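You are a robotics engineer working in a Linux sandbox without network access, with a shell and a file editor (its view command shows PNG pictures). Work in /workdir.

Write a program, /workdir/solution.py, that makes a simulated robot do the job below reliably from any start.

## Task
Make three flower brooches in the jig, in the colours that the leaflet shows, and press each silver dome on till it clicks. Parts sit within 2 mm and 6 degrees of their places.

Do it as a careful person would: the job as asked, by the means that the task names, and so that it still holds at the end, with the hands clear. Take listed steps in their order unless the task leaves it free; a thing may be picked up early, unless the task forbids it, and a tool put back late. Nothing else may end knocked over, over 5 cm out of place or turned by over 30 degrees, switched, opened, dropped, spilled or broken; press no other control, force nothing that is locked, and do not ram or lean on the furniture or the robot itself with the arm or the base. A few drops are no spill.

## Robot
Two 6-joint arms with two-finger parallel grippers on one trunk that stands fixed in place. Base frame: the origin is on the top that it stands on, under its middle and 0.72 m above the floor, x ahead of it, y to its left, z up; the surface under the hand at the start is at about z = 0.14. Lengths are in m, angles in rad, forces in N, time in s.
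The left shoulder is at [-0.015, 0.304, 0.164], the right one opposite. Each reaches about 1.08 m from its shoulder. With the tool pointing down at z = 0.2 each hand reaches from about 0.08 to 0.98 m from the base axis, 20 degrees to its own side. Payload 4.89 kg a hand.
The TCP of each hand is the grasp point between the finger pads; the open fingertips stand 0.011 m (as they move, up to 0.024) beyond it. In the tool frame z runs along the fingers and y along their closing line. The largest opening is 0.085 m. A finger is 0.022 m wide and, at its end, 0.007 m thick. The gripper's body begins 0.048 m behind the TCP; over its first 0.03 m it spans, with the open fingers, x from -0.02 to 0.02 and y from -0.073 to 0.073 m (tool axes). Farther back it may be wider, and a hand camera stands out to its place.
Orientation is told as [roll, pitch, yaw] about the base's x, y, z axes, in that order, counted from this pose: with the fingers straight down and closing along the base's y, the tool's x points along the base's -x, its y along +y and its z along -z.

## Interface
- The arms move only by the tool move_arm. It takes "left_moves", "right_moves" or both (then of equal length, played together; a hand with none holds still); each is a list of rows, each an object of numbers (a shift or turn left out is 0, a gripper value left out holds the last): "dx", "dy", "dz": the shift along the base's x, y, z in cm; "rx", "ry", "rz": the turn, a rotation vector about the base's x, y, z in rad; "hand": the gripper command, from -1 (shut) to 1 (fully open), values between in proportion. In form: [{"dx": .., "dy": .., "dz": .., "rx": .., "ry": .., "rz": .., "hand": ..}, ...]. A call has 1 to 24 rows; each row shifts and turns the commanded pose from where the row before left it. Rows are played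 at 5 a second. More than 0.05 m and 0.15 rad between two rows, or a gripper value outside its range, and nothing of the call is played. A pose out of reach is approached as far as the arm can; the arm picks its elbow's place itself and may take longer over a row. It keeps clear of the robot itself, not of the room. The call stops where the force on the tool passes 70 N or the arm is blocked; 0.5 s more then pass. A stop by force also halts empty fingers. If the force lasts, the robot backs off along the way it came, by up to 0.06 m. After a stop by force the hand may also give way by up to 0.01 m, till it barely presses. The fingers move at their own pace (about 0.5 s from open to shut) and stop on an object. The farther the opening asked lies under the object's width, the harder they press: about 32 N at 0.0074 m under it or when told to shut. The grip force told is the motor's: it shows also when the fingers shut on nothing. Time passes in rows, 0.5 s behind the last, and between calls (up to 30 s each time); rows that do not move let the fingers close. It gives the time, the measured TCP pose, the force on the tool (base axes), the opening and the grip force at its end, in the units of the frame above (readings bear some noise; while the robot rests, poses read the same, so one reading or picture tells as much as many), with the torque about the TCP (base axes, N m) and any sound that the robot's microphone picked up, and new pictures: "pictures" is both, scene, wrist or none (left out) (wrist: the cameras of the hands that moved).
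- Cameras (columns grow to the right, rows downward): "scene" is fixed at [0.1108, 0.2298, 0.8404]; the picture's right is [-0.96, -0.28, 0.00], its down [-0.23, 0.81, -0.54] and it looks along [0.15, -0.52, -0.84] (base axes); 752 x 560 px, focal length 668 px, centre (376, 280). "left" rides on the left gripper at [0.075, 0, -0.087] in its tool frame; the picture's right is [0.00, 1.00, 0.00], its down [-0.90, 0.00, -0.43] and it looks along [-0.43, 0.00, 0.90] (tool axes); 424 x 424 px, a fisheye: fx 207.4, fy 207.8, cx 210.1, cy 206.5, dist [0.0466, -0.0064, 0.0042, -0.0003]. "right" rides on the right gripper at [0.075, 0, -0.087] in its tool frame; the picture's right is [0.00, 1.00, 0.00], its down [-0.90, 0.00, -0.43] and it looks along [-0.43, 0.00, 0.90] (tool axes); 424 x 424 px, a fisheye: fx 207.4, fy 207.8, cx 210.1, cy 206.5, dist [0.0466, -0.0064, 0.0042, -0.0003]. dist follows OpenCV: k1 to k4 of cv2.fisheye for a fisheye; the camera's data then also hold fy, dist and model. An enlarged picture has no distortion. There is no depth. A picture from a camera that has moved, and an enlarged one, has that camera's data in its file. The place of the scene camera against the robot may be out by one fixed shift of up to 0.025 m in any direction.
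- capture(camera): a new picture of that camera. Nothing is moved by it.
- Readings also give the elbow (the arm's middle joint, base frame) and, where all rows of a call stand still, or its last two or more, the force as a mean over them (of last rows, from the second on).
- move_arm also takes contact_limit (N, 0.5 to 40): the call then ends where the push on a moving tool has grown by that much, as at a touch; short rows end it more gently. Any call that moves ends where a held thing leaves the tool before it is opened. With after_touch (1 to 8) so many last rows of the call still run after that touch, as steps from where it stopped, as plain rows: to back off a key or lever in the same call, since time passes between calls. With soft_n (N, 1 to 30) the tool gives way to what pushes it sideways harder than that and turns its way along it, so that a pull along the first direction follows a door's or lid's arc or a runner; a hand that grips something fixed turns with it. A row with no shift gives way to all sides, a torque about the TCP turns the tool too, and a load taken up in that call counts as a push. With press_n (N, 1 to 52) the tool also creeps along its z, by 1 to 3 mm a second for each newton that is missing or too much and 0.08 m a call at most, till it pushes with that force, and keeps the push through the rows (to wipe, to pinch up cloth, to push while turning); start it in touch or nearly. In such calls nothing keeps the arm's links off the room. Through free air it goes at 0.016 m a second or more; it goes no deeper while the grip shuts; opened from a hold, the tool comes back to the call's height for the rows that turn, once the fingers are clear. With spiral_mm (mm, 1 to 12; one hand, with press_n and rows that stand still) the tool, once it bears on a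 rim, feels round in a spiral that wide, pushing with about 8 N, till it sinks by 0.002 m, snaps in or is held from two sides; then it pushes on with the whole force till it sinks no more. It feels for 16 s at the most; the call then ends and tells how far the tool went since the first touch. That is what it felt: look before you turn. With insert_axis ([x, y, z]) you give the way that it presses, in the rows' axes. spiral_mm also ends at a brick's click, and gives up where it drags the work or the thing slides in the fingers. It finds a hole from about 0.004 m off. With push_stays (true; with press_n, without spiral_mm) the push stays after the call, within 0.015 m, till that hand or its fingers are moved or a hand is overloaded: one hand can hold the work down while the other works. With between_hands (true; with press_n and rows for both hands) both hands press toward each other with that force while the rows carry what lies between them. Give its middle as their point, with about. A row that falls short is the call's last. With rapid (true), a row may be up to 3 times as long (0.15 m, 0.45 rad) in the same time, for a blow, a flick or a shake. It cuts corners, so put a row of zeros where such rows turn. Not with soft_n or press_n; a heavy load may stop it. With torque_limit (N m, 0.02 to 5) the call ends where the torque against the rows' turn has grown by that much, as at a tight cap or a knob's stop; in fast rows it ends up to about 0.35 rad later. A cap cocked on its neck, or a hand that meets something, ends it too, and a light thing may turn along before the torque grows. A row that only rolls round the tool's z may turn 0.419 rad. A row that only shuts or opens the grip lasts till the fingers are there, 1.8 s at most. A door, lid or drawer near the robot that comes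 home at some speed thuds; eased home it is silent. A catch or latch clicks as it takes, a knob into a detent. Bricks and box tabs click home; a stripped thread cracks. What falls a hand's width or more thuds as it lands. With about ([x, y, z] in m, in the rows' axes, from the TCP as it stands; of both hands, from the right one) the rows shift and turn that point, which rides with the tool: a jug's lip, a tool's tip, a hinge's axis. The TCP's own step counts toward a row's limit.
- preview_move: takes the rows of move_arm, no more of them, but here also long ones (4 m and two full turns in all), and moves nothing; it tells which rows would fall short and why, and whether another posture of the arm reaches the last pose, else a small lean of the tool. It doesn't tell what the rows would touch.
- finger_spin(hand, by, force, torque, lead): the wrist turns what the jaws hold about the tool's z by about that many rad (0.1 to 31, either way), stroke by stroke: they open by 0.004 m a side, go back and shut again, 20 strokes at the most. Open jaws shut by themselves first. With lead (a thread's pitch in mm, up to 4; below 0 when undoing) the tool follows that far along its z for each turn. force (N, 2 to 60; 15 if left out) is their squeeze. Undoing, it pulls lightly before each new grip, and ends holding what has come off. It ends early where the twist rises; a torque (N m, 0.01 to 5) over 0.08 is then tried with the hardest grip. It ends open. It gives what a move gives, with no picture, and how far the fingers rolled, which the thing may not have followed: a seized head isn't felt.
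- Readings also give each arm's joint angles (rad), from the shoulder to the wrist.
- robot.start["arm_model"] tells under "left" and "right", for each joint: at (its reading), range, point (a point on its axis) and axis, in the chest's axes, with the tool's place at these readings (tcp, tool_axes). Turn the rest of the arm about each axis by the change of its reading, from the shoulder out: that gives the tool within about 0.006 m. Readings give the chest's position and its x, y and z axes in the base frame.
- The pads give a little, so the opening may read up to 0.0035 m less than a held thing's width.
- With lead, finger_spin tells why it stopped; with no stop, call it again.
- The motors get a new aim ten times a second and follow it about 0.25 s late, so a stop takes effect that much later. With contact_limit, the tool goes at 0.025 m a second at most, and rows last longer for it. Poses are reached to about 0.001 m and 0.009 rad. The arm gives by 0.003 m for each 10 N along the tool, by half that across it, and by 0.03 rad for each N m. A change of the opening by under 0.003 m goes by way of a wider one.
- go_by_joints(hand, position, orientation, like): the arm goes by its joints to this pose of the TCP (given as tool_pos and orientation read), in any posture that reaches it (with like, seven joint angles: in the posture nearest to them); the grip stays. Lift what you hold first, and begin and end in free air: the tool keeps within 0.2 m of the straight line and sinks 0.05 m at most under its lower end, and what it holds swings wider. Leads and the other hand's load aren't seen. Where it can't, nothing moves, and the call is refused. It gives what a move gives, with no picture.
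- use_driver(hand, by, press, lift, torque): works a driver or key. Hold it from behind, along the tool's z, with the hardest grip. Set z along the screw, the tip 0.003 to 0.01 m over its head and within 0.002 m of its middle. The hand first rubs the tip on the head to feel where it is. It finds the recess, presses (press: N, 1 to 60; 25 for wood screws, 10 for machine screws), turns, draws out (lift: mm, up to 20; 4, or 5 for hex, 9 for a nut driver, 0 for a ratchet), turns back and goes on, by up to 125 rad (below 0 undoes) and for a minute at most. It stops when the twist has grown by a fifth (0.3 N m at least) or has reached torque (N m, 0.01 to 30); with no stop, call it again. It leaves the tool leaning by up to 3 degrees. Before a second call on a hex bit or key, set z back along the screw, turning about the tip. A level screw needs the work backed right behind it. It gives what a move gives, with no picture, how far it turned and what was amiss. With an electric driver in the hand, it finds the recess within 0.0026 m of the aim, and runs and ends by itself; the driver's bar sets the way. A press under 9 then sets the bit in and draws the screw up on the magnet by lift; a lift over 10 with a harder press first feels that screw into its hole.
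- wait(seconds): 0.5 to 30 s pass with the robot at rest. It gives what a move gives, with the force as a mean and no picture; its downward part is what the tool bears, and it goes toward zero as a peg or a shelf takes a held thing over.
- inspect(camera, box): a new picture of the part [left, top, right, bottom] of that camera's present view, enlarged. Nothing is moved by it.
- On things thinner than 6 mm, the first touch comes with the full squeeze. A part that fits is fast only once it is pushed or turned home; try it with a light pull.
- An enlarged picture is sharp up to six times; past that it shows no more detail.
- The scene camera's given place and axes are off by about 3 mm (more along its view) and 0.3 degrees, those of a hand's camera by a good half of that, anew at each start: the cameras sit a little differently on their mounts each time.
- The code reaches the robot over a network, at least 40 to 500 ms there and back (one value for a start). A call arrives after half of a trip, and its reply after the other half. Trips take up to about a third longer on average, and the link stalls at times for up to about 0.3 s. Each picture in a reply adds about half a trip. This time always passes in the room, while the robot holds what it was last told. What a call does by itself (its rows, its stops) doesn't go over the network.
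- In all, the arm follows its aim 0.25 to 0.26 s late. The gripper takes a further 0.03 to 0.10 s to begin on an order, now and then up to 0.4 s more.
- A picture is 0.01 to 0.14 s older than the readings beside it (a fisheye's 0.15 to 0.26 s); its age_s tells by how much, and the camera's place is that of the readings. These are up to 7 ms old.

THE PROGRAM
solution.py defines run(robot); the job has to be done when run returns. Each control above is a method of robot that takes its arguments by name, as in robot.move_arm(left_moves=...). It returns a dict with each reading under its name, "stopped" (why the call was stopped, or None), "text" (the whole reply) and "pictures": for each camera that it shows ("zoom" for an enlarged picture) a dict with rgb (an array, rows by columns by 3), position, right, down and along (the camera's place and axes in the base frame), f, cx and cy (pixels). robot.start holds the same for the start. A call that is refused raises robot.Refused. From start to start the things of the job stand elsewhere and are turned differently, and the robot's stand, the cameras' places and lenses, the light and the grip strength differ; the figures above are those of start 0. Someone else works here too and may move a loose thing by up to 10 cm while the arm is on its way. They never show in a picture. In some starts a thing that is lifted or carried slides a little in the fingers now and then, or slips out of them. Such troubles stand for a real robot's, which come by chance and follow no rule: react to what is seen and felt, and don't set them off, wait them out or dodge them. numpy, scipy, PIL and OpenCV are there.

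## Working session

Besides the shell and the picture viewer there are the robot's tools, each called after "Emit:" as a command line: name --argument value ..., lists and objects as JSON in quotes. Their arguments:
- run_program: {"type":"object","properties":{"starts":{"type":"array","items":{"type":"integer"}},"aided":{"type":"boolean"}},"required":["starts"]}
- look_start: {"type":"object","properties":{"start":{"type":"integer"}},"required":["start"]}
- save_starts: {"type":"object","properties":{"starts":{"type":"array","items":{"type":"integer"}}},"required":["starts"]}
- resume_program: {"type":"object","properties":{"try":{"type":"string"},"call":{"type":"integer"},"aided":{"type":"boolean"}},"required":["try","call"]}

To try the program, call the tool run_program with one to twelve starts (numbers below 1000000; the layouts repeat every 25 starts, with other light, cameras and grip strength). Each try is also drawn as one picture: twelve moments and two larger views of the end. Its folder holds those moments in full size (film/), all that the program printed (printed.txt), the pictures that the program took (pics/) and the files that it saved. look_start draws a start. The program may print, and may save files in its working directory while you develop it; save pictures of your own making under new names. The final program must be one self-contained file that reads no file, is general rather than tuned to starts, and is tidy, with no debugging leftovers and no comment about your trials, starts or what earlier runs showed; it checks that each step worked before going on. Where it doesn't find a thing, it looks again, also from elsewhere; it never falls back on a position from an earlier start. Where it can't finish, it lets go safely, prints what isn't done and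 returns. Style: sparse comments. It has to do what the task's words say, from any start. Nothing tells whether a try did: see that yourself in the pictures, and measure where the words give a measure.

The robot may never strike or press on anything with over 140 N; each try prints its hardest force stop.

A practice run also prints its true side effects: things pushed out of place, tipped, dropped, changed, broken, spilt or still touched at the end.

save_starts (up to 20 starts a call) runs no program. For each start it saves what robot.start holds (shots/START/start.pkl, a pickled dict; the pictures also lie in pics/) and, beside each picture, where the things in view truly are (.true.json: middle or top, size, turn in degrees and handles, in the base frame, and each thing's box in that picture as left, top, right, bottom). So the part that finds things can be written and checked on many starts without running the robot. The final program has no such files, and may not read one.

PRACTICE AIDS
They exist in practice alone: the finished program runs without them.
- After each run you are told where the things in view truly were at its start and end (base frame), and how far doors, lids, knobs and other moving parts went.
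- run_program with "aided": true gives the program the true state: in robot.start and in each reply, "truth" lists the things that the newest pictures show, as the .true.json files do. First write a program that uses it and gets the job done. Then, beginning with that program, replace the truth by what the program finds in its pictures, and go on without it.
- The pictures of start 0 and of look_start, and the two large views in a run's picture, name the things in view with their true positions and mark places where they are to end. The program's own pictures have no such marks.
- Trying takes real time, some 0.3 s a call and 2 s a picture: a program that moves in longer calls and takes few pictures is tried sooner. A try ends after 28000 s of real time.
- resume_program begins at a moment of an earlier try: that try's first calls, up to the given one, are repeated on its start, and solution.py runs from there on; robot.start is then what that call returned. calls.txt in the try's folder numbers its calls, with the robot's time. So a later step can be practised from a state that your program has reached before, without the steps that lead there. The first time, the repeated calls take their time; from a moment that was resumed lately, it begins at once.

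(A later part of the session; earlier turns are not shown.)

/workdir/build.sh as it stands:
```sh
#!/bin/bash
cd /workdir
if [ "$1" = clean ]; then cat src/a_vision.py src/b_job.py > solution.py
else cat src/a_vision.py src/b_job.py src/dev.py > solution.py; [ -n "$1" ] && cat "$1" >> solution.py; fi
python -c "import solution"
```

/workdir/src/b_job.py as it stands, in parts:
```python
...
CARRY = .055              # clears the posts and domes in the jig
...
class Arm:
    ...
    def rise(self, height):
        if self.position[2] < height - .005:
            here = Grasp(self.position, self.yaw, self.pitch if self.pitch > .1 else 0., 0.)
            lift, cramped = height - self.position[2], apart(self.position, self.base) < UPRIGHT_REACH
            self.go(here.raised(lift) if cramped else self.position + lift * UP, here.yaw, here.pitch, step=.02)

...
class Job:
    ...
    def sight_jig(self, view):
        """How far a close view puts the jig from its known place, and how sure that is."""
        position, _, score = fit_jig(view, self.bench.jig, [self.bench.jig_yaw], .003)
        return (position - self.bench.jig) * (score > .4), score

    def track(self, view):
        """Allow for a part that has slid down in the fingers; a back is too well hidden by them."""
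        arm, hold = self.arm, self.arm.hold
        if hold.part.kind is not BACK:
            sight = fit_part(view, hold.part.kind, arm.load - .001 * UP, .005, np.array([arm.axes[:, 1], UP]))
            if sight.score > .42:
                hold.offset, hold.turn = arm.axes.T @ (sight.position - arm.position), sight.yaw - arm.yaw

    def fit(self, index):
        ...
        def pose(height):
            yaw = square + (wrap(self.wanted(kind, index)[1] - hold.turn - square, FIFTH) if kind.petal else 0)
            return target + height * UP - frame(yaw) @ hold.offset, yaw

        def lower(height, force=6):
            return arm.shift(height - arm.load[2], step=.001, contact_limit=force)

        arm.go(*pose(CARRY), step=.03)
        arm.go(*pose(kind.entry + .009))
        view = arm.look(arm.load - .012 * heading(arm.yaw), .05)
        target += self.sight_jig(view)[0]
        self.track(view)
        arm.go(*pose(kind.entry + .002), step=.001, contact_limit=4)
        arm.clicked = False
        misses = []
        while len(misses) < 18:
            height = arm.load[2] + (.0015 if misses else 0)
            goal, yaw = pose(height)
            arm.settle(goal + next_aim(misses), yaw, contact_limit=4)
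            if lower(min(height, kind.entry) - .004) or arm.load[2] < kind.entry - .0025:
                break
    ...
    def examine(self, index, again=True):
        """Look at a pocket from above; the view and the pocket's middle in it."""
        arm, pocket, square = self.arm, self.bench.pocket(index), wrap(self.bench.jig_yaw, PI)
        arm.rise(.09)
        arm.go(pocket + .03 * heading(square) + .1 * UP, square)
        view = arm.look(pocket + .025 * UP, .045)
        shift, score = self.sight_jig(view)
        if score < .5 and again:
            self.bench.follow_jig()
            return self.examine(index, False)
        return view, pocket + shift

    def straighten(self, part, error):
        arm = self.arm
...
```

```bash
cd /workdir && cat src/a_vision.py
```

```text
"""Make three flower brooches in the jig, using the right arm and its hand camera."""
import math
from contextlib import suppress
from dataclasses import dataclass, field
from functools import partial

import cv2
import numpy as np
from scipy import ndimage
from scipy.optimize import minimize
from scipy.spatial.transform import Rotation

PI = math.pi
FIFTH = 2 * PI / 5
UP = np.array([0., 0., 1.])
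LEVEL = np.eye(3)[:2]


@dataclass(frozen=True)
class Kind:
    name: str
    radius: float
    width: float          # between the pads
    tips: float           # fingertips over its underside when gripped
    entry: float          # height of its underside as it meets the pocket or post
    seat: float           # height of its underside in the brooch
    proof: float          # least edge score that counts as seeing it
    colours: tuple = ()
    petal: tuple = ()     # distance from the middle, radius, height


BACK = Kind('back', .012, .006, .011, .016, .010, .51)
LARGE = Kind('large flower', .0256, .048, .0008, .041, .0185, .58,
             ('pink', 'orange', 'green'), (.01525, .01035, .0046))
SMALL = Kind('small flower', .0179, .033, .0008, .041, .0268, .61,
             ('red', 'yellow', 'white'), (.01065, .0072, .0044))
DOME = Kind('dome', .009, .0175, .0018, .041, .0345, .44)
KINDS = (BACK, LARGE, SMALL, DOME)
WAIST = .0045             # height of a part's widest place
HUES = {'pink': 330, 'orange': 28, 'green': 145, 'red': 357, 'yellow': 50}

JIG_HALF = np.array([.033, .11])
JIG_TOP = .016
POCKETS = np.array([[.007, y, 0] for y in (-.075, 0, .075)])


@dataclass(eq=False)
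class Part:
    kind: Kind
    position: np.ndarray  # middle of its underside
    yaw: float            # direction of a petal
    score: float
    colour: str = ''
    axis: np.ndarray = field(default_factory=UP.copy)
    tried: list = field(default_factory=list)

    @property
    def seen(self):
        return self.score > self.kind.proof

    @property
    def tipped(self):
        return self.axis[2] < (.85 if self.kind is BACK else .98)

    @property
    def mislaid(self):
        return self.axis[2] < .98 or self.position[2] > .005


class Unfinished(Exception):
    pass


def wrap(angle, period=2 * PI):
    return (angle + period / 2) % period - period / 2


def heading(yaw):
    return np.array([math.cos(yaw), math.sin(yaw), 0.])


def turned(points, yaw):
    return points @ Rotation.from_euler('z', yaw).as_matrix().T


def apart(a, b):
    return np.linalg.norm(np.asarray(a)[..., :2] - np.asarray(b)[..., :2], axis=-1)


def lattice(reach, step, axes=LEVEL):
    ticks = np.arange(-round(reach / step), round(reach / step) + 1) * step
    return np.stack(np.meshgrid(ticks, ticks, indexing='ij'), -1) @ axes


# Outlines are arrays of edge samples, each row a point and its tangent.

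def arc(radius, z, centre=(0, 0), middle=0., half=PI, count=36):
    a = middle + half * ((2 * np.arange(count) + 1) / count - 1)
    c, s = np.cos(a), np.sin(a)
    return np.column_stack([centre[0] + radius * c, centre[1] + radius * s, z + 0 * a, -s, c, 0 * a])


def segment(a, b, count):
    a, b = np.array(a, float), np.array(b, float)
    points = a + np.outer(np.arange(count) + .5, b - a) / count
    return np.hstack([points, np.tile((b - a) / math.dist(a, b), (count, 1))])


def rectangle(centre, half, z, step):
    corners = [(*(np.array(centre) + np.multiply(half, s)), z) for s in ((-1, -1), (1, -1), (1, 1), (-1, 1))]
    return np.vstack([segment(a, b, round(math.dist(a, b) / step))
                      for a, b in zip(corners, corners[1:] + corners[:1])])


def placed(outline, position, yaw=0.):
    return np.hstack([turned(outline[:, :3], yaw) + position, turned(outline[:, 3:], yaw)])


def part_outline(kind, eye, yaw):
    """The edges that a part standing at the origin shows to a camera at `eye`."""
    near = math.atan2(eye[1], eye[0])
    if kind is BACK:
        side = .003 * heading(near + PI / 2)
        lean = round(16 * min(1., math.hypot(*eye[:2]) / eye[2]))
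        post = [segment(s * side + .011 * UP, s * side + .029 * UP, lean) for s in (-1, 1) if lean]
        return np.vstack([arc(.01195, .0086, count=48), arc(.0016, .0316, count=12), arc(.003, .0298, count=18),
                          arc(.0119, .0015, middle=near, half=1.2, count=10)] + post)
    if kind is DOME:
        return np.vstack([arc(.0078, .0102, count=44), arc(.0035, .0129, count=20), arc(.0044, .012, count=20),
                          arc(.0059, .0114, middle=near, half=1.8, count=12),
                          arc(.0066, .0104, middle=near, half=1.8, count=12),
                          arc(.0088, .0007, middle=near, half=1.3, count=14)])
    distance, radius, z = kind.petal
    rim = np.vstack([arc(radius, z, distance * heading(a), a, 1.35, 16) for a in yaw + FIFTH * np.arange(5)])
    # The rim is rounded, so its silhouette runs low on the near side and high on the far side.
    out, ray = np.cross(rim[:, 3:], UP), eye - rim[:, :3]
    slope = np.arctan2(-(out * ray).sum(1), ray[:, 2])[:, None]
    rim[:, :3] += .0055 * (out * (np.cos(slope) - 1) + UP * np.sin(slope))
    return rim


def side_outline(kind, eye):
    """The edges of a back or dome that is seen from the side or from below."""
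    near, below = math.atan2(eye[1], eye[0]), -eye[2] / np.linalg.norm(eye)
    slant = math.sqrt(1 - below ** 2) + 1e-6

    def flanks(radius, low, high):
        side, count = radius * heading(near + PI / 2), round(slant * (high - low) / .001)
        return [segment(s * side + low * UP, s * side + high * UP, count) for s in (-1, 1) if count > 0]

    def near_half(radius, z, count):
        return arc(radius, z, middle=near, half=1.55, count=count)

    if kind is BACK:
        front, rear = (.0004, .0084) if below > 0 else (.0084, .0004)
        return np.vstack([arc(.0119, front, count=40), near_half(.0119, rear, 20), *flanks(.0119, .0004, .0084),
                          *flanks(.003, .0084 + .0119 * max(0, below) / slant, .03)])
    if below > .1:
        rings = [arc(.009, 0, count=46), arc(.004, 0, count=24), near_half(.0086, .009, 20)]
    else:
        steps = (.0078, .0102), (.0066, .0104), (.0059, .0114), (.0035, .0129)
        rings = [near_half(.009, 0, 26)] + [near_half(*step, 12) for step in steps]
    return np.vstack(rings + 2 * flanks(.009, 0, .008))


def fallen_outline(kind, eye, waist, attitude):
    """The edges of a part that is turned any way about its waist."""
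    eye = attitude.inv().apply(eye - waist) + WAIST * UP
    from_above = kind.petal or eye[2] > .6 * np.linalg.norm(eye)
    outline = part_outline(kind, eye, 0.) if from_above else side_outline(kind, eye)
    return np.hstack([attitude.apply(outline[:, :3] - WAIST * UP) + waist, attitude.apply(outline[:, 3:])])


def attitudes(kind):
    """For each tilt at which a part may lie, a coarse choice of ways to be turned."""
    tilts = (.1, .3, .55, .8) if kind.petal else (.01, .5, 1.1, 1.6, 2.) + (2.4, 3.1) * (kind is DOME)
    spins = np.arange(6) * FIFTH / 6 if kind.petal else [0.]
    return [[Rotation.from_euler('zyz', [spin - toward, tilt, toward])
             for toward in np.linspace(-PI, PI, round(1 + 20 * math.sin(tilt)), endpoint=False) for spin in spins]
            for tilt in tilts]


def jig_outline():
    tabs = [rectangle((-.0265, y), (.00405, .0151), JIG_TOP, .003) for y in POCKETS[:, 1]]
    rims = [arc(.0126, JIG_TOP, pocket, count=24) for pocket in POCKETS]
    return np.vstack([rectangle((0, 0), (.0333, .11), JIG_TOP, .008)] + tabs + rims)


def tint(rgb):
    """Log brightness and two log colour ratios, the ratios weighted up against shadows."""
    r, g, b = np.moveaxis(np.log(rgb + 10), -1, 0)
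    return np.stack([(r + g + b) / 3, 2 * (r - g), 2 * (g - b)], -1)


def gradients(image):
    return [cv2.Sobel(image, -1, i, 1 - i) / 8 for i in (1, 0)]


def edge_field(rgb, sigma):
    """Edge directions as double-angle vectors, evened out for local contrast."""
    gx, gy = gradients(sigma * tint(cv2.GaussianBlur(rgb, (0, 0), sigma)))
    strength = np.sqrt((gx * gx + gy * gy).sum(2)) + 1e-6
    level = cv2.GaussianBlur(strength, (0, 0), 2.5 * sigma) + strength / 2 + .012
    return np.dstack([(gx * gx - gy * gy).sum(2), 2 * (gx * gy).sum(2)]) / (strength * level)[..., None]


def normals(tangents, balanced):
    """What an edge field holds along these tangents; balanced, they do not answer to mere stripes."""
    angle = 2 * np.arctan2(tangents[:, 1], tangents[:, 0])
    vectors = -np.column_stack([np.cos(angle), np.sin(angle)])
    return (vectors - balanced * vectors.mean(0)) / len(vectors)


class View:
    """An undistorted picture whose camera pose is corrected by `fix` (shift and turn, camera axes)."""

    def __init__(self, picture, fix=np.zeros(6)):
        self.picture = picture
        self.rgb = np.asarray(picture['rgb'], np.float32)
        self.focal, self.centre = picture['f'], np.array([picture['cx'], picture['cy']])
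        self.fields = {}
        self.correct(fix)

    def correct(self, fix):
        axes = np.array([self.picture[name] for name in ('right', 'down', 'along')], float).T
        self.eye = np.array(self.picture['position']) + axes @ fix[:3]
        self.axes = axes @ Rotation.from_rotvec(fix[3:]).as_matrix()

    def project(self, points):
        local = (points - self.eye) @ self.axes
        return self.centre + self.focal * local[..., :2] / np.maximum(local[..., 2:], 1e-3)

    def rays(self, pixels):
        return np.column_stack([(pixels - self.centre) / self.focal, np.ones(len(pixels))]) @ self.axes.T

    def at_height(self, point, z):
        """What lies on the same line of sight as `point`, at another height."""
        return self.eye + (point - self.eye) * (z - self.eye[2]) / (point[2] - self.eye[2])

    def covers(self, points, margin=2):
        pixels = self.project(points)
        return ((pixels > margin) & (pixels < np.array(self.rgb.shape[1::-1]) - 1 - margin)).all(-1)

    def sample(self, image, points):
        pixels = self.project(points).astype(np.float32)
        return cv2.remap(image, pixels[..., 0], pixels[..., 1], cv2.INTER_LINEAR)

    def support(self, outline, shifts, blur, balanced=False):
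        """How well the picture's edges, blurred by `blur` m, bear out an outline at each shift (-1 to 1)."""
        points = outline[:, :3] + shifts.mean(0)
        depth = (points.mean(0) - self.eye) @ self.axes[:, 2]
        sigma = round(2 * float(np.clip(blur * self.focal / depth, 1, 12))) / 2
        if sigma not in self.fields:
            self.fields[sigma] = edge_field(self.rgb, sigma)
        along = self.project(points + 1e-4 * outline[:, 3:]) - self.project(points)
        edges = self.sample(self.fields[sigma], outline[:, :3] + shifts[:, None])
        return np.einsum('spc,pc->s', edges, normals(along, balanced))


def align(view, outline_at, position, reach, yaws, lever, axes=LEVEL):
    """Coarse-to-fine search for the position and yaw at which an outline fits best."""
    for step in (.0008, .0003, .0001) if lever else (.0003, .0001):
        shifts = lattice(reach, step, axes).reshape(-1, 3)
        scores = np.array([view.support(outline_at(position, yaw), shifts, step) for yaw in yaws])
        i, j = np.unravel_index(scores.argmax(), scores.shape)
        position, yaw = position + shifts[j], yaws[i]
        reach = min(reach, 1.6 * step)
        yaws = yaw + np.linspace(-1, 1, 7) * 1.6 * step / lever if lever else [yaw]
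    return position, yaw, float(scores.max())


def fit_part(view, kind, guess, reach, axes=LEVEL):
    def outline_at(position, yaw):
        return placed(part_outline(kind, view.eye - position, yaw), position)

    yaws, lever = (np.arange(12) * FIFTH / 12, kind.petal[0]) if kind.petal else ([0.], 0)
    part = Part(kind, *align(view, outline_at, guess, reach, yaws, lever, axes))
    if kind.petal:
        part.colour = petal_colour(view, part)
    return part


def fit_fallen(views, kind, ray, floor):
    """The pose of a part that lies anyhow on the `floor`, along a row of points, from views on two sides."""
    def support(waist, attitude, shifts, blur):
        return np.mean([view.support(fallen_outline(kind, view.eye, waist, attitude), shifts, blur, True)
                        for view in views], 0)

    def cost(x, blur):
        return -support(x[:3] / 1000, Rotation.from_rotvec(x[3:] / 20) * attitude, np.zeros((1, 3)), blur)[0]

    middle, seeds, fits = ray.mean(0), [], []
    shifts = (ray[:, None, None] - middle + lattice(.008, .001)).reshape(-1, 3)
    for choices in attitudes(kind):
        scores = np.array([support(middle, choice, shifts, .0007) for choice in choices])
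        seeds += [(choices[i], middle + shifts[scores[i].argmax()]) for i in np.argsort(-scores.max(1))[:3]]
    for attitude, waist in seeds:
        x = np.append(1000 * waist, np.zeros(3))
        for blur in (.0007, .0003):
            x = minimize(cost, x, (blur,), 'BFGS', options=dict(eps=.05, gtol=1e-3, maxiter=25)).x
        axes = (Rotation.from_rotvec(x[3:] / 20) * attitude).as_matrix()
        first, _, axis = axes.T
        extremes = x[:3] / 1000 + np.vstack([arc(.9 * kind.radius, 0)[:, :3], .026 * UP * (kind is BACK)]) @ axes.T
        sunken = (floor(extremes) - extremes[:, 2]).max() > .006
        # Seen from below, a dome or back is a plain ring, which other things pass for too easily.
        doubt = {DOME: .1, BACK: 1.}.get(kind, 0.) if axis[2] < -.7 else 0.
        score = -cost(x, blur) - doubt - sunken
        fits.append(Part(kind, x[:3] / 1000 - WAIST * axis, math.atan2(first[1], first[0]), score, axis=axis))
    part = max(fits, key=lambda fit: fit.score)
    if kind.petal:
        part.colour = petal_colour(views[0], part)
    return part


def fit_jig(view, guess, yaws, reach):
    """With a single yaw, only the position is sought, from the part of the jig that is in view."""
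    outline = jig_outline()
    if len(yaws) == 1:
        outline = outline[view.covers(placed(outline, guess, yaws[0])[:, :3], 8)]
    return align(view, lambda position, yaw: placed(outline, position, yaw), guess, reach, yaws,
                 .06 if len(yaws) > 1 else 0)


def petal_colour(view, part):
    """Judged by the most vivid spots, since bright light washes the rest out."""
    angles = (part.yaw + FIFTH * np.arange(5)[:, None] + np.linspace(-.2, .2, 9)).ravel()
    spokes = np.cross(part.axis, [heading(a - PI / 2) for a in angles])
    points = part.position + .006 * part.axis + np.multiply.outer(part.kind.radius * np.linspace(.76, .91, 5), spokes)
    rgb = view.sample(cv2.GaussianBlur(view.rgb, (0, 0), 1), points).reshape(-1, 3)
    vivid = np.median(rgb[np.argsort(np.ptp(rgb, axis=1))[-len(rgb) // 5:]], 0)
    red, green, blue = vivid / (vivid.max() + 20)
    if 'white' in part.kind.colours and min(red, green) - blue < .17 and red - max(green, blue) < .35:
        return 'white'
    hue = cv2.cvtColor(vivid[None, None] / 255, cv2.COLOR_RGB2HSV)[0, 0, 0]
    return min((c for c in part.kind.colours if c in HUES), key=lambda c: abs(wrap(hue - HUES[c], 360)))


def upright_shapes():
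    return [arc(.012, 0, count=90), arc(.008, 0, count=60)] + [
        part_outline(kind, UP, yaw) for kind in (LARGE, SMALL) for yaw in np.arange(9) * FIFTH / 9]


def candidates(view, centre, half, shapes, least):
    """Places at the height of `centre` where a wide view shows one of the shapes, best first."""
    step, size = .001, 41
    points = lattice(half, step) + centre
    inside = view.covers(points, 5)
    edges = edge_field(view.sample(view.rgb, points), 1.2) * inside[..., None]
    best = 0
    for shape in shapes:
        kernel = np.zeros((2 * size + 1, 2 * size + 1, 2), np.float32)
        i, j = (np.round(shape[:, :2] / step).astype(int) + size).T
        np.add.at(kernel, (i, j), normals(shape[:, [4, 3]], True))
        best = np.maximum(best, sum(cv2.filter2D(edges[..., c], -1, kernel[..., c], borderType=cv2.BORDER_CONSTANT)
                                    for c in (0, 1)))
    peaks = (best == ndimage.maximum_filter(best, 35)) & (best > least) & inside
    return points[peaks][np.argsort(-best[peaks])]


def calibrate(views, position, yaw):
    """Fit the hand camera's mounting error and the jig's pose to views from several sides."""
    outline, still = jig_outline(), np.zeros((1, 3))
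    scale = np.array([.001, .001, .01] + [.001] * 3 + [.007] * 3)

    def cost(x, blur):
        x = x * scale
        jig = placed(outline, position + [x[0], x[1], 0], yaw + x[2])
        for view in views:
            view.correct(x[3:])
        return -np.mean([view.support(jig, still, blur)[0] for view in views])

    x = np.zeros(9)
    for blur in (.003, .0014, .0005):
        x = minimize(cost, x, (blur,), 'BFGS', options=dict(eps=.02, gtol=1e-4, maxiter=60)).x
    score, x = -cost(x, blur), x * scale
    return x[3:], position + [x[0], x[1], 0], yaw + x[2], score


def panels(view):
    """Corners of the dark oblongs on paper: the leaflet's drawings of the jig."""
    brightness = tint(cv2.GaussianBlur(view.rgb, (0, 0), 1))[..., 0]
    paper = ndimage.grey_closing(cv2.medianBlur(brightness, 5), int(.17 * view.focal))
    dark = ndimage.binary_opening(paper - brightness > .35, np.ones((int(view.focal / 90) | 1,) * 2))
    found = []
    for contour in cv2.findContours(dark.astype(np.uint8), cv2.RETR_LIST, cv2.CHAIN_APPROX_NONE)[0]:
        hull = cv2.convexHull(contour)
        corners = cv2.approxPolyDP(hull, .025 * cv2.arcLength(hull, True), True)[:, 0].astype(np.float32)
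        if len(corners) != 4 or cv2.contourArea(contour) < .8 * cv2.contourArea(hull):
            continue
        sides = np.linalg.norm(corners - np.roll(corners, -1, 0), axis=1)
        if sides[0] < sides[1]:
            corners, sides = np.roll(corners, 1, 0), np.roll(sides, 1)
        if sides[0] > .15 * view.focal and 2 < sides[::2].sum() / sides[1::2].sum() < 6:
            found.append(corners)
    return found


def read_panel(view, corners):
    """The flowers of a drawing from above, in the jig's frame: a large and a small one for each pocket."""
    size, height, per_metre = (520, 220), 10., 2000
    target = np.array([(-1, -1), (1, -1), (1, 1), (-1, 1)]) * JIG_HALF[::-1] * per_metre + np.divide(size, 2)
    readings = []
    for ordered in (corners, np.roll(corners, 2, 0)):
        warp = cv2.getPerspectiveTransform(ordered, np.float32(target))
        flat = cv2.warpPerspective(view.rgb, warp, size, borderMode=cv2.BORDER_REPLICATE)
        paper = np.median(flat[np.r_[:30, -30:0]], (0, 1))
        sheet = View(dict(rgb=flat * 220 / (paper + 1), position=height * UP, right=(0, 1, 0), down=(1, 0, 0),
                          along=-UP, f=per_metre * height, cx=size[0] / 2, cy=size[1] / 2))
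        position, yaw, _ = fit_jig(sheet, np.zeros(3), [-.01, 0., .01], .002)
        flowers = [{kind: fit_part(sheet, kind, position + turned(pocket, yaw), .002) for kind in (LARGE, SMALL)}
                   for pocket in POCKETS]
        for part in (part for pair in flowers for part in pair.values()):
            part.yaw -= yaw
        readings.append((np.mean([part.score for pair in flowers for part in pair.values()]), flowers))
    return max(readings, key=lambda reading: reading[0])
```

```bash
cd /workdir && cp src/b_job.py old/b_job_ctx_pre_final.py && python - <<'E'
p='src/b_job.py'
s=open(p).read()
old="""        target += self.sight_jig(view)[0]
        self.track(view)
"""
new="""        shift, score = self.sight_jig(view)
        if score < .25:
            arm.rise(pose(CARRY)[0][2])
            return False
        target += shift
        self.track(view)
"""
assert s.count(old)==1
open(p,'w').write(s.replace(old,new))
E
./build.sh clean && md5sum solution.py && wc -l solution.py && python -m pyflakes solution.py
```

```text
6ab9d13c4c6a59eceb3d28d90a161a2b  solution.py
1199 solution.py
python3.13: No module named pyflakes
```

Emit:
run_program --starts '[125,226,329,432,534,635]'

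```text
start 125: the program ran to its end; ended at 642 s after 556 calls; force stops 0; side effects: none; picture: runs/026_start125/film.png
truly, at the start (base frame, m): brooch back middle [0.251, -0.404, 0.016], turned -13.0 degrees; large flower button middle [0.275, 0.038, 0.004], turned 17.0 degrees; small flower button middle [0.429, -0.444, 0.004], turned 180.0 degrees; brooch back middle [0.199, -0.392, 0.016], turned -103.0 degrees; large flower button middle [0.152, -0.24, 0.004], turned -30.0 degrees; small flower button middle [0.481, -0.223, 0.004], turned -108.0 degrees; brooch back middle [0.407, -0.367, 0.016], turned 84.0 degrees; large flower button middle [0.305, -0.061, 0.004], turned -118.0 degrees; small flower button middle [0.225, -0.297, 0.004], turned 33.0 degrees; centre dome middle [0.192, -0.113, 0.006], turned 20.0 degrees; centre dome middle [0.4, -0.094, 0.006], turned -44.0 degrees; centre dome middle [0.31, -0.519, 0.006], turned -148.0 degrees; top chest drawer middle [0.473, -0.87, 0.014], slid to 0.0 (shut 0.0, open 0.313); press spindle middle [0.425, 0.195, 0.044], turned -180.0 degrees; brooch leaflet middle [0.628, -0.274, 0.133], turned -90.0 degrees; thumb nut middle [0.41, 0.1, 0.008], turned -180.0 degrees
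truly, at the end (base frame, m): brooch back middle [0.334, -0.255, 0.026], turned -18.0 degrees; large flower button middle [0.334, -0.182, 0.023], turned -89.0 degrees; small flower button middle [0.333, -0.181, 0.031], turned -161.0 degrees; brooch back middle [0.334, -0.181, 0.026], turned -123.0 degrees; large flower button middle [0.334, -0.257, 0.023], turned -87.0 degrees; small flower button middle [0.333, -0.256, 0.031], turned -162.0 degrees; brooch back middle [0.335, -0.33, 0.026], turned 77.0 degrees; large flower button middle [0.334, -0.33, 0.023], turned -162.0 degrees; small flower button middle [0.335, -0.329, 0.031], turned 50.0 degrees; centre dome middle [0.334, -0.181, 0.041], turned -44.0 degrees; centre dome middle [0.334, -0.255, 0.041], turned -87.0 degrees; centre dome middle [0.335, -0.33, 0.041], turned 180.0 degrees; brooch jig middle [0.327, -0.255, 0.008], turned -90.0 degrees; brooch leaflet middle [0.628, -0.274, 0.133], turned -90.0 degrees; press bridge middle [0.42, 0.525, 0.01], turned -90.0 degrees; ram plate middle [0.335, 0.525, 0.006], turned -90.0 degrees
truly, parts that move: top chest drawer slides from 0 (shut) to 313 (open) mm: 0 at the start, 0 to 0 on the way, 0 at the end

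start 226: the program ran to its end; ended at 672 s after 489 calls; force stops 0; side effects: none; picture: runs/026_start226/film.png
truly, at the start (base frame, m): brooch back middle [0.395, -0.241, 0.016], turned -79.0 degrees; large flower button middle [0.376, 0.082, 0.004], turned -106.0 degrees; small flower button middle [0.205, -0.227, 0.004], turned 167.0 degrees; brooch back middle [0.123, -0.163, 0.016], turned -164.0 degrees; large flower button middle [0.285, -0.027, 0.004], turned 168.0 degrees; small flower button middle [0.463, -0.174, 0.004], turned -23.0 degrees; brooch back middle [0.225, -0.302, 0.016], turned 118.0 degrees; large flower button middle [0.148, -0.313, 0.004], turned -86.0 degrees; small flower button middle [0.464, -0.417, 0.004], turned -134.0 degrees; centre dome middle [0.341, -0.055, 0.006], turned -13.0 degrees; centre dome middle [0.219, -0.104, 0.006], turned 164.0 degrees; centre dome middle [0.27, -0.495, 0.006], turned -34.0 degrees; brooch leaflet middle [0.619, -0.131, 0.133], turned -90.0 degrees; hand vacuum middle [0.63, -0.819, 0.216], turned -86.0 degrees; brooch jig middle [0.327, -0.205, 0.008], turned -90.0 degrees; top chest drawer middle [0.473, -0.82, 0.014], slid to 0.0 (shut 0.0, open 0.313)
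truly, at the end (base frame, m): brooch back middle [0.334, -0.28, 0.026], turned -104.0 degrees; large flower button middle [0.334, -0.13, 0.023], turned 127.0 degrees; small flower button middle [0.334, -0.13, 0.031], turned 126.0 degrees; large flower button middle [0.333, -0.205, 0.023], turned 123.0 degrees; small flower button middle [0.335, -0.206, 0.031], turned -20.0 degrees; brooch back middle [0.334, -0.206, 0.026], turned 78.0 degrees; large flower button middle [0.332, -0.281, 0.023], turned -161.0 degrees; small flower button middle [0.334, -0.281, 0.031], turned -89.0 degrees; centre dome middle [0.334, -0.206, 0.041], turned -70.0 degrees; centre dome middle [0.334, -0.28, 0.041], turned 102.0 degrees; centre dome middle [0.335, -0.131, 0.041], turned -89.0 degrees; brooch jig middle [0.327, -0.205, 0.008], turned -90.0 degrees; brooch leaflet middle [0.619, -0.131, 0.133], turned -90.0 degrees; press base middle [0.335, 0.375, 0.068], turned -90.0 degrees; press leaflet middle [0.619, 0.395, 0.133], turned -90.0 degrees; press spindle middle [0.425, 0.245, 0.044], turned -180.0 degrees
truly, parts that move: top chest drawer slides from 0 (shut) to 313 (open) mm: 0 at the start, 0 to 0 on the way, 0 at the end

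start 329: the program ran to its end; ended at 584 s after 459 calls; force stops 0; side effects: none; picture: runs/026_start329/film.png
truly, at the start (base frame, m): brooch back middle [0.229, -0.43, 0.016], turned -154.0 degrees; large flower button middle [0.176, -0.503, 0.004], turned -8.0 degrees; small flower button middle [0.125, -0.581, 0.004], turned -47.0 degrees; brooch back middle [0.482, -0.277, 0.016], turned 137.0 degrees; large flower button middle [0.049, -0.236, 0.004], turned 59.0 degrees; small flower button middle [0.455, -0.353, 0.004], turned -76.0 degrees; brooch back middle [0.245, -0.205, 0.016], turned -146.0 degrees; large flower button middle [0.179, -0.275, 0.004], turned -155.0 degrees; small flower button middle [0.451, -0.573, 0.004], turned -72.0 degrees; centre dome middle [0.227, -0.158, 0.006], turned -177.0 degrees; centre dome middle [0.42, -0.412, 0.006], turned -145.0 degrees; centre dome middle [0.413, -0.146, 0.006], turned -54.0 degrees; top chest drawer middle [0.473, -0.97, 0.014], slid to 0.0 (shut 0.0, open 0.313); press spindle middle [0.425, 0.095, 0.044], turned -180.0 degrees; thumb nut middle [0.41, 0.0, 0.008], turned -180.0 degrees; hand vacuum middle [0.63, -0.969, 0.216], turned -86.0 degrees
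truly, at the end (base frame, m): brooch back middle [0.334, -0.429, 0.026], turned -146.0 degrees; large flower button middle [0.336, -0.279, 0.023], turned 54.0 degrees; small flower button middle [0.336, -0.279, 0.031], turned -18.0 degrees; brooch back middle [0.334, -0.355, 0.026], turned 104.0 degrees; large flower button middle [0.335, -0.355, 0.023], turned -19.0 degrees; small flower button middle [0.334, -0.356, 0.031], turned -89.0 degrees; brooch back middle [0.335, -0.279, 0.026], turned 169.0 degrees; large flower button middle [0.334, -0.43, 0.023], turned -163.0 degrees; small flower button middle [0.335, -0.429, 0.031], turned -18.0 degrees; centre dome middle [0.335, -0.28, 0.041], turned 126.0 degrees; centre dome middle [0.334, -0.429, 0.041], turned -143.0 degrees; centre dome middle [0.334, -0.355, 0.041], turned -93.0 degrees; brooch jig middle [0.327, -0.355, 0.008], turned -90.0 degrees; brooch leaflet middle [0.619, -0.355, 0.133], turned -90.0 degrees; press bridge middle [0.42, 0.425, 0.01], turned -90.0 degrees; ram plate middle [0.335, 0.425, 0.006], turned -90.0 degrees
truly, parts that move: top chest drawer slides from 0 (shut) to 313 (open) mm: 0 at the start, 0 to 0 on the way, 0 at the end

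start 432: the program ran to its end; ended at 559 s after 463 calls; force stops 0; side effects: none; picture: runs/026_start432/film.png
truly, at the start (base frame, m): brooch back middle [0.465, -0.331, 0.016], turned 87.0 degrees; large flower button middle [0.259, -0.014, 0.004], turned -139.0 degrees; small flower button middle [0.235, -0.397, 0.004], turned 38.0 degrees; brooch back middle [0.196, -0.286, 0.016], turned -4.0 degrees; large flower button middle [0.064, -0.121, 0.004], turned -60.0 degrees; small flower button middle [0.462, -0.233, 0.004], turned -93.0 degrees; brooch back middle [0.471, -0.387, 0.016], turned -58.0 degrees; large flower button middle [0.269, 0.073, 0.004], turned 49.0 degrees; small flower button middle [0.195, -0.209, 0.004], turned 11.0 degrees; centre dome middle [0.257, -0.233, 0.006], turned -41.0 degrees; centre dome middle [0.42, -0.162, 0.006], turned 155.0 degrees; centre dome middle [0.332, -0.055, 0.006], turned 63.0 degrees; brooch leaflet middle [0.616, -0.141, 0.133], turned -92.0 degrees; hand vacuum middle [0.63, -0.819, 0.216], turned -86.0 degrees; thumb nut middle [0.41, 0.15, 0.008], turned -180.0 degrees; top chest drawer middle [0.473, -0.82, 0.014], slid to 0.0 (shut 0.0, open 0.313)
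truly, at the end (base frame, m): brooch back middle [0.335, -0.28, 0.026], turned 81.0 degrees; large flower button middle [0.333, -0.131, 0.023], turned -163.0 degrees; small flower button middle [0.335, -0.13, 0.031], turned 53.0 degrees; brooch back middle [0.334, -0.204, 0.026], turned -60.0 degrees; large flower button middle [0.333, -0.204, 0.023], turned -163.0 degrees; small flower button middle [0.334, -0.205, 0.031], turned -91.0 degrees; brooch back middle [0.334, -0.131, 0.026], turned -56.0 degrees; large flower button middle [0.336, -0.281, 0.023], turned -18.0 degrees; small flower button middle [0.336, -0.28, 0.031], turned -18.0 degrees; centre dome middle [0.335, -0.28, 0.041], turned -81.0 degrees; centre dome middle [0.334, -0.204, 0.041], turned 109.0 degrees; centre dome middle [0.334, -0.131, 0.041], turned 8.0 degrees; brooch jig middle [0.327, -0.205, 0.008], turned -90.0 degrees; brooch leaflet middle [0.616, -0.141, 0.133], turned -92.0 degrees; press base middle [0.335, 0.375, 0.068], turned -90.0 degrees; press leaflet middle [0.619, 0.395, 0.133], turned -90.0 degrees
truly, parts that move: top chest drawer slides from 0 (shut) to 313 (open) mm: 0 at the start, 0 to 0 on the way, 0 at the end

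start 534: the program ran to its end; ended at 656 s after 420 calls; force stops 0; side effects: none; picture: runs/026_start534/film.png
truly, at the start (base frame, m): brooch back middle [0.474, -0.191, 0.016], turned 179.0 degrees; large flower button middle [0.399, -0.124, 0.004], turned -178.0 degrees; small flower button middle [0.429, -0.263, 0.004], turned -105.0 degrees; brooch back middle [0.222, -0.254, 0.016], turned 81.0 degrees; large flower button middle [0.112, -0.017, 0.004], turned 135.0 degrees; small flower button middle [0.24, -0.198, 0.004], turned -127.0 degrees; brooch back middle [0.411, -0.416, 0.016], turned 176.0 degrees; large flower button middle [0.258, -0.011, 0.004], turned 101.0 degrees; small flower button middle [0.413, -0.342, 0.004], turned -160.0 degrees; centre dome middle [0.19, -0.304, 0.006], turned -171.0 degrees; centre dome middle [0.338, -0.007, 0.006], turned -17.0 degrees; centre dome middle [0.358, -0.066, 0.006], turned -103.0 degrees; brooch leaflet middle [0.627, -0.205, 0.133], turned -92.0 degrees; thumb nut middle [0.41, 0.1, 0.008], turned -180.0 degrees; press spindle middle [0.425, 0.195, 0.044], turned -180.0 degrees; thumb nut middle [0.335, 0.1, 0.008], turned -180.0 degrees
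truly, at the end (base frame, m): brooch back middle [0.334, -0.256, 0.026], turned 169.0 degrees; large flower button middle [0.334, -0.18, 0.023], turned 124.0 degrees; small flower button middle [0.334, -0.181, 0.031], turned -162.0 degrees; brooch back middle [0.335, -0.18, 0.026], turned 34.0 degrees; large flower button middle [0.335, -0.255, 0.023], turned 53.0 degrees; small flower button middle [0.333, -0.256, 0.031], turned -163.0 degrees; brooch back middle [0.335, -0.33, 0.026], turned 169.0 degrees; large flower button middle [0.335, -0.329, 0.023], turned 52.0 degrees; small flower button middle [0.334, -0.33, 0.031], turned -164.0 degrees; centre dome middle [0.335, -0.33, 0.041], turned 143.0 degrees; centre dome middle [0.335, -0.18, 0.041], turned -74.0 degrees; centre dome middle [0.334, -0.256, 0.041], turned -153.0 degrees; brooch jig middle [0.327, -0.255, 0.008], turned -90.0 degrees; brooch leaflet middle [0.627, -0.205, 0.133], turned -92.0 degrees; press bridge middle [0.42, 0.525, 0.01], turned -90.0 degrees; ram plate middle [0.335, 0.525, 0.006], turned -90.0 degrees

start 635: the program ran to its end; ended at 564 s after 427 calls; force stops 0; side effects: none; picture: runs/026_start635/film.png
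truly, at the start (base frame, m): brooch back middle [0.104, -0.122, 0.016], turned 82.0 degrees; large flower button middle [0.356, -0.037, 0.004], turned -8.0 degrees; small flower button middle [0.188, -0.211, 0.004], turned -175.0 degrees; brooch back middle [0.276, -0.4, 0.016], turned 15.0 degrees; large flower button middle [0.45, -0.041, 0.004], turned 108.0 degrees; small flower button middle [0.249, -0.335, 0.004], turned 120.0 degrees; brooch back middle [0.337, -0.4, 0.016], turned 157.0 degrees; large flower button middle [0.268, 0.026, 0.004], turned -141.0 degrees; small flower button middle [0.24, -0.05, 0.004], turned -116.0 degrees; centre dome middle [0.454, 0.074, 0.006], turned 65.0 degrees; centre dome middle [0.472, -0.139, 0.006], turned 90.0 degrees; centre dome middle [0.39, -0.342, 0.006], turned -94.0 degrees; brooch leaflet middle [0.619, -0.172, 0.133], turned -92.0 degrees; thumb nut middle [0.41, 0.15, 0.008], turned 180.0 degrees; thumb nut middle [0.335, 0.15, 0.008], turned 180.0 degrees; press spindle middle [0.425, 0.245, 0.044], turned 180.0 degrees
truly, at the end (base frame, m): large flower button middle [0.334, -0.131, 0.023], turned -18.0 degrees; small flower button middle [0.333, -0.13, 0.031], turned 125.0 degrees; brooch back middle [0.333, -0.204, 0.026], turned 11.0 degrees; large flower button middle [0.334, -0.203, 0.023], turned 52.0 degrees; small flower button middle [0.333, -0.203, 0.031], turned 121.0 degrees; brooch back middle [0.334, -0.281, 0.026], turned 150.0 degrees; large flower button middle [0.333, -0.281, 0.023], turned -163.0 degrees; small flower button middle [0.333, -0.281, 0.031], turned -164.0 degrees; centre dome middle [0.334, -0.131, 0.041], turned 3.0 degrees; centre dome middle [0.333, -0.204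, 0.041], turned 71.0 degrees; centre dome middle [0.334, -0.281, 0.041], turned -107.0 degrees; brooch jig middle [0.327, -0.205, 0.008], turned -90.0 degrees; brooch leaflet middle [0.619, -0.172, 0.133], turned -92.0 degrees; press base middle [0.335, 0.375, 0.068], turned -90.0 degrees; press leaflet middle [0.619, 0.395, 0.133], turned -90.0 degrees; press spindle middle [0.425, 0.245, 0.044], turned 180.0 degrees
```

```bash
cd /workdir && for d in runs/026_*; do echo "== $d"; cat $d/printed.txt | head; ls $d/film | tail -3; grep -ci snap $d/calls.txt; done; head -5 runs/026_start125/calls.txt; ls runs/026_start125 runs/026_start125/pics | head -20
```

```text
== runs/026_start125
09_400s.png
10_550s.png
11_642s.png
0
== runs/026_start226
09_442s.png
10_612s.png
11_672s.png
0
== runs/026_start329
09_399s.png
10_494s.png
11_584s.png
0
== runs/026_start432
09_381s.png
10_470s.png
11_559s.png
0
== runs/026_start534
09_464s.png
10_604s.png
11_656s.png
0
== runs/026_start635
09_372s.png
10_460s.png
11_564s.png
0
1 3.2 s move_arm
2 7.5 s move_arm
3 7.6 s inspect
4 8.3 s inspect
5 8.5 s inspect
runs/026_start125:
calls.txt
film
film.png
pics
printed.txt
solution.py

runs/026_start125/pics:
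000_left.json
000_left.png
000_right.json
000_right.png
000_scene.json
000_scene.png
004_zoom.json
004_zoom.png
005_zoom.json
005_zoom.png
006_zoom.json
```

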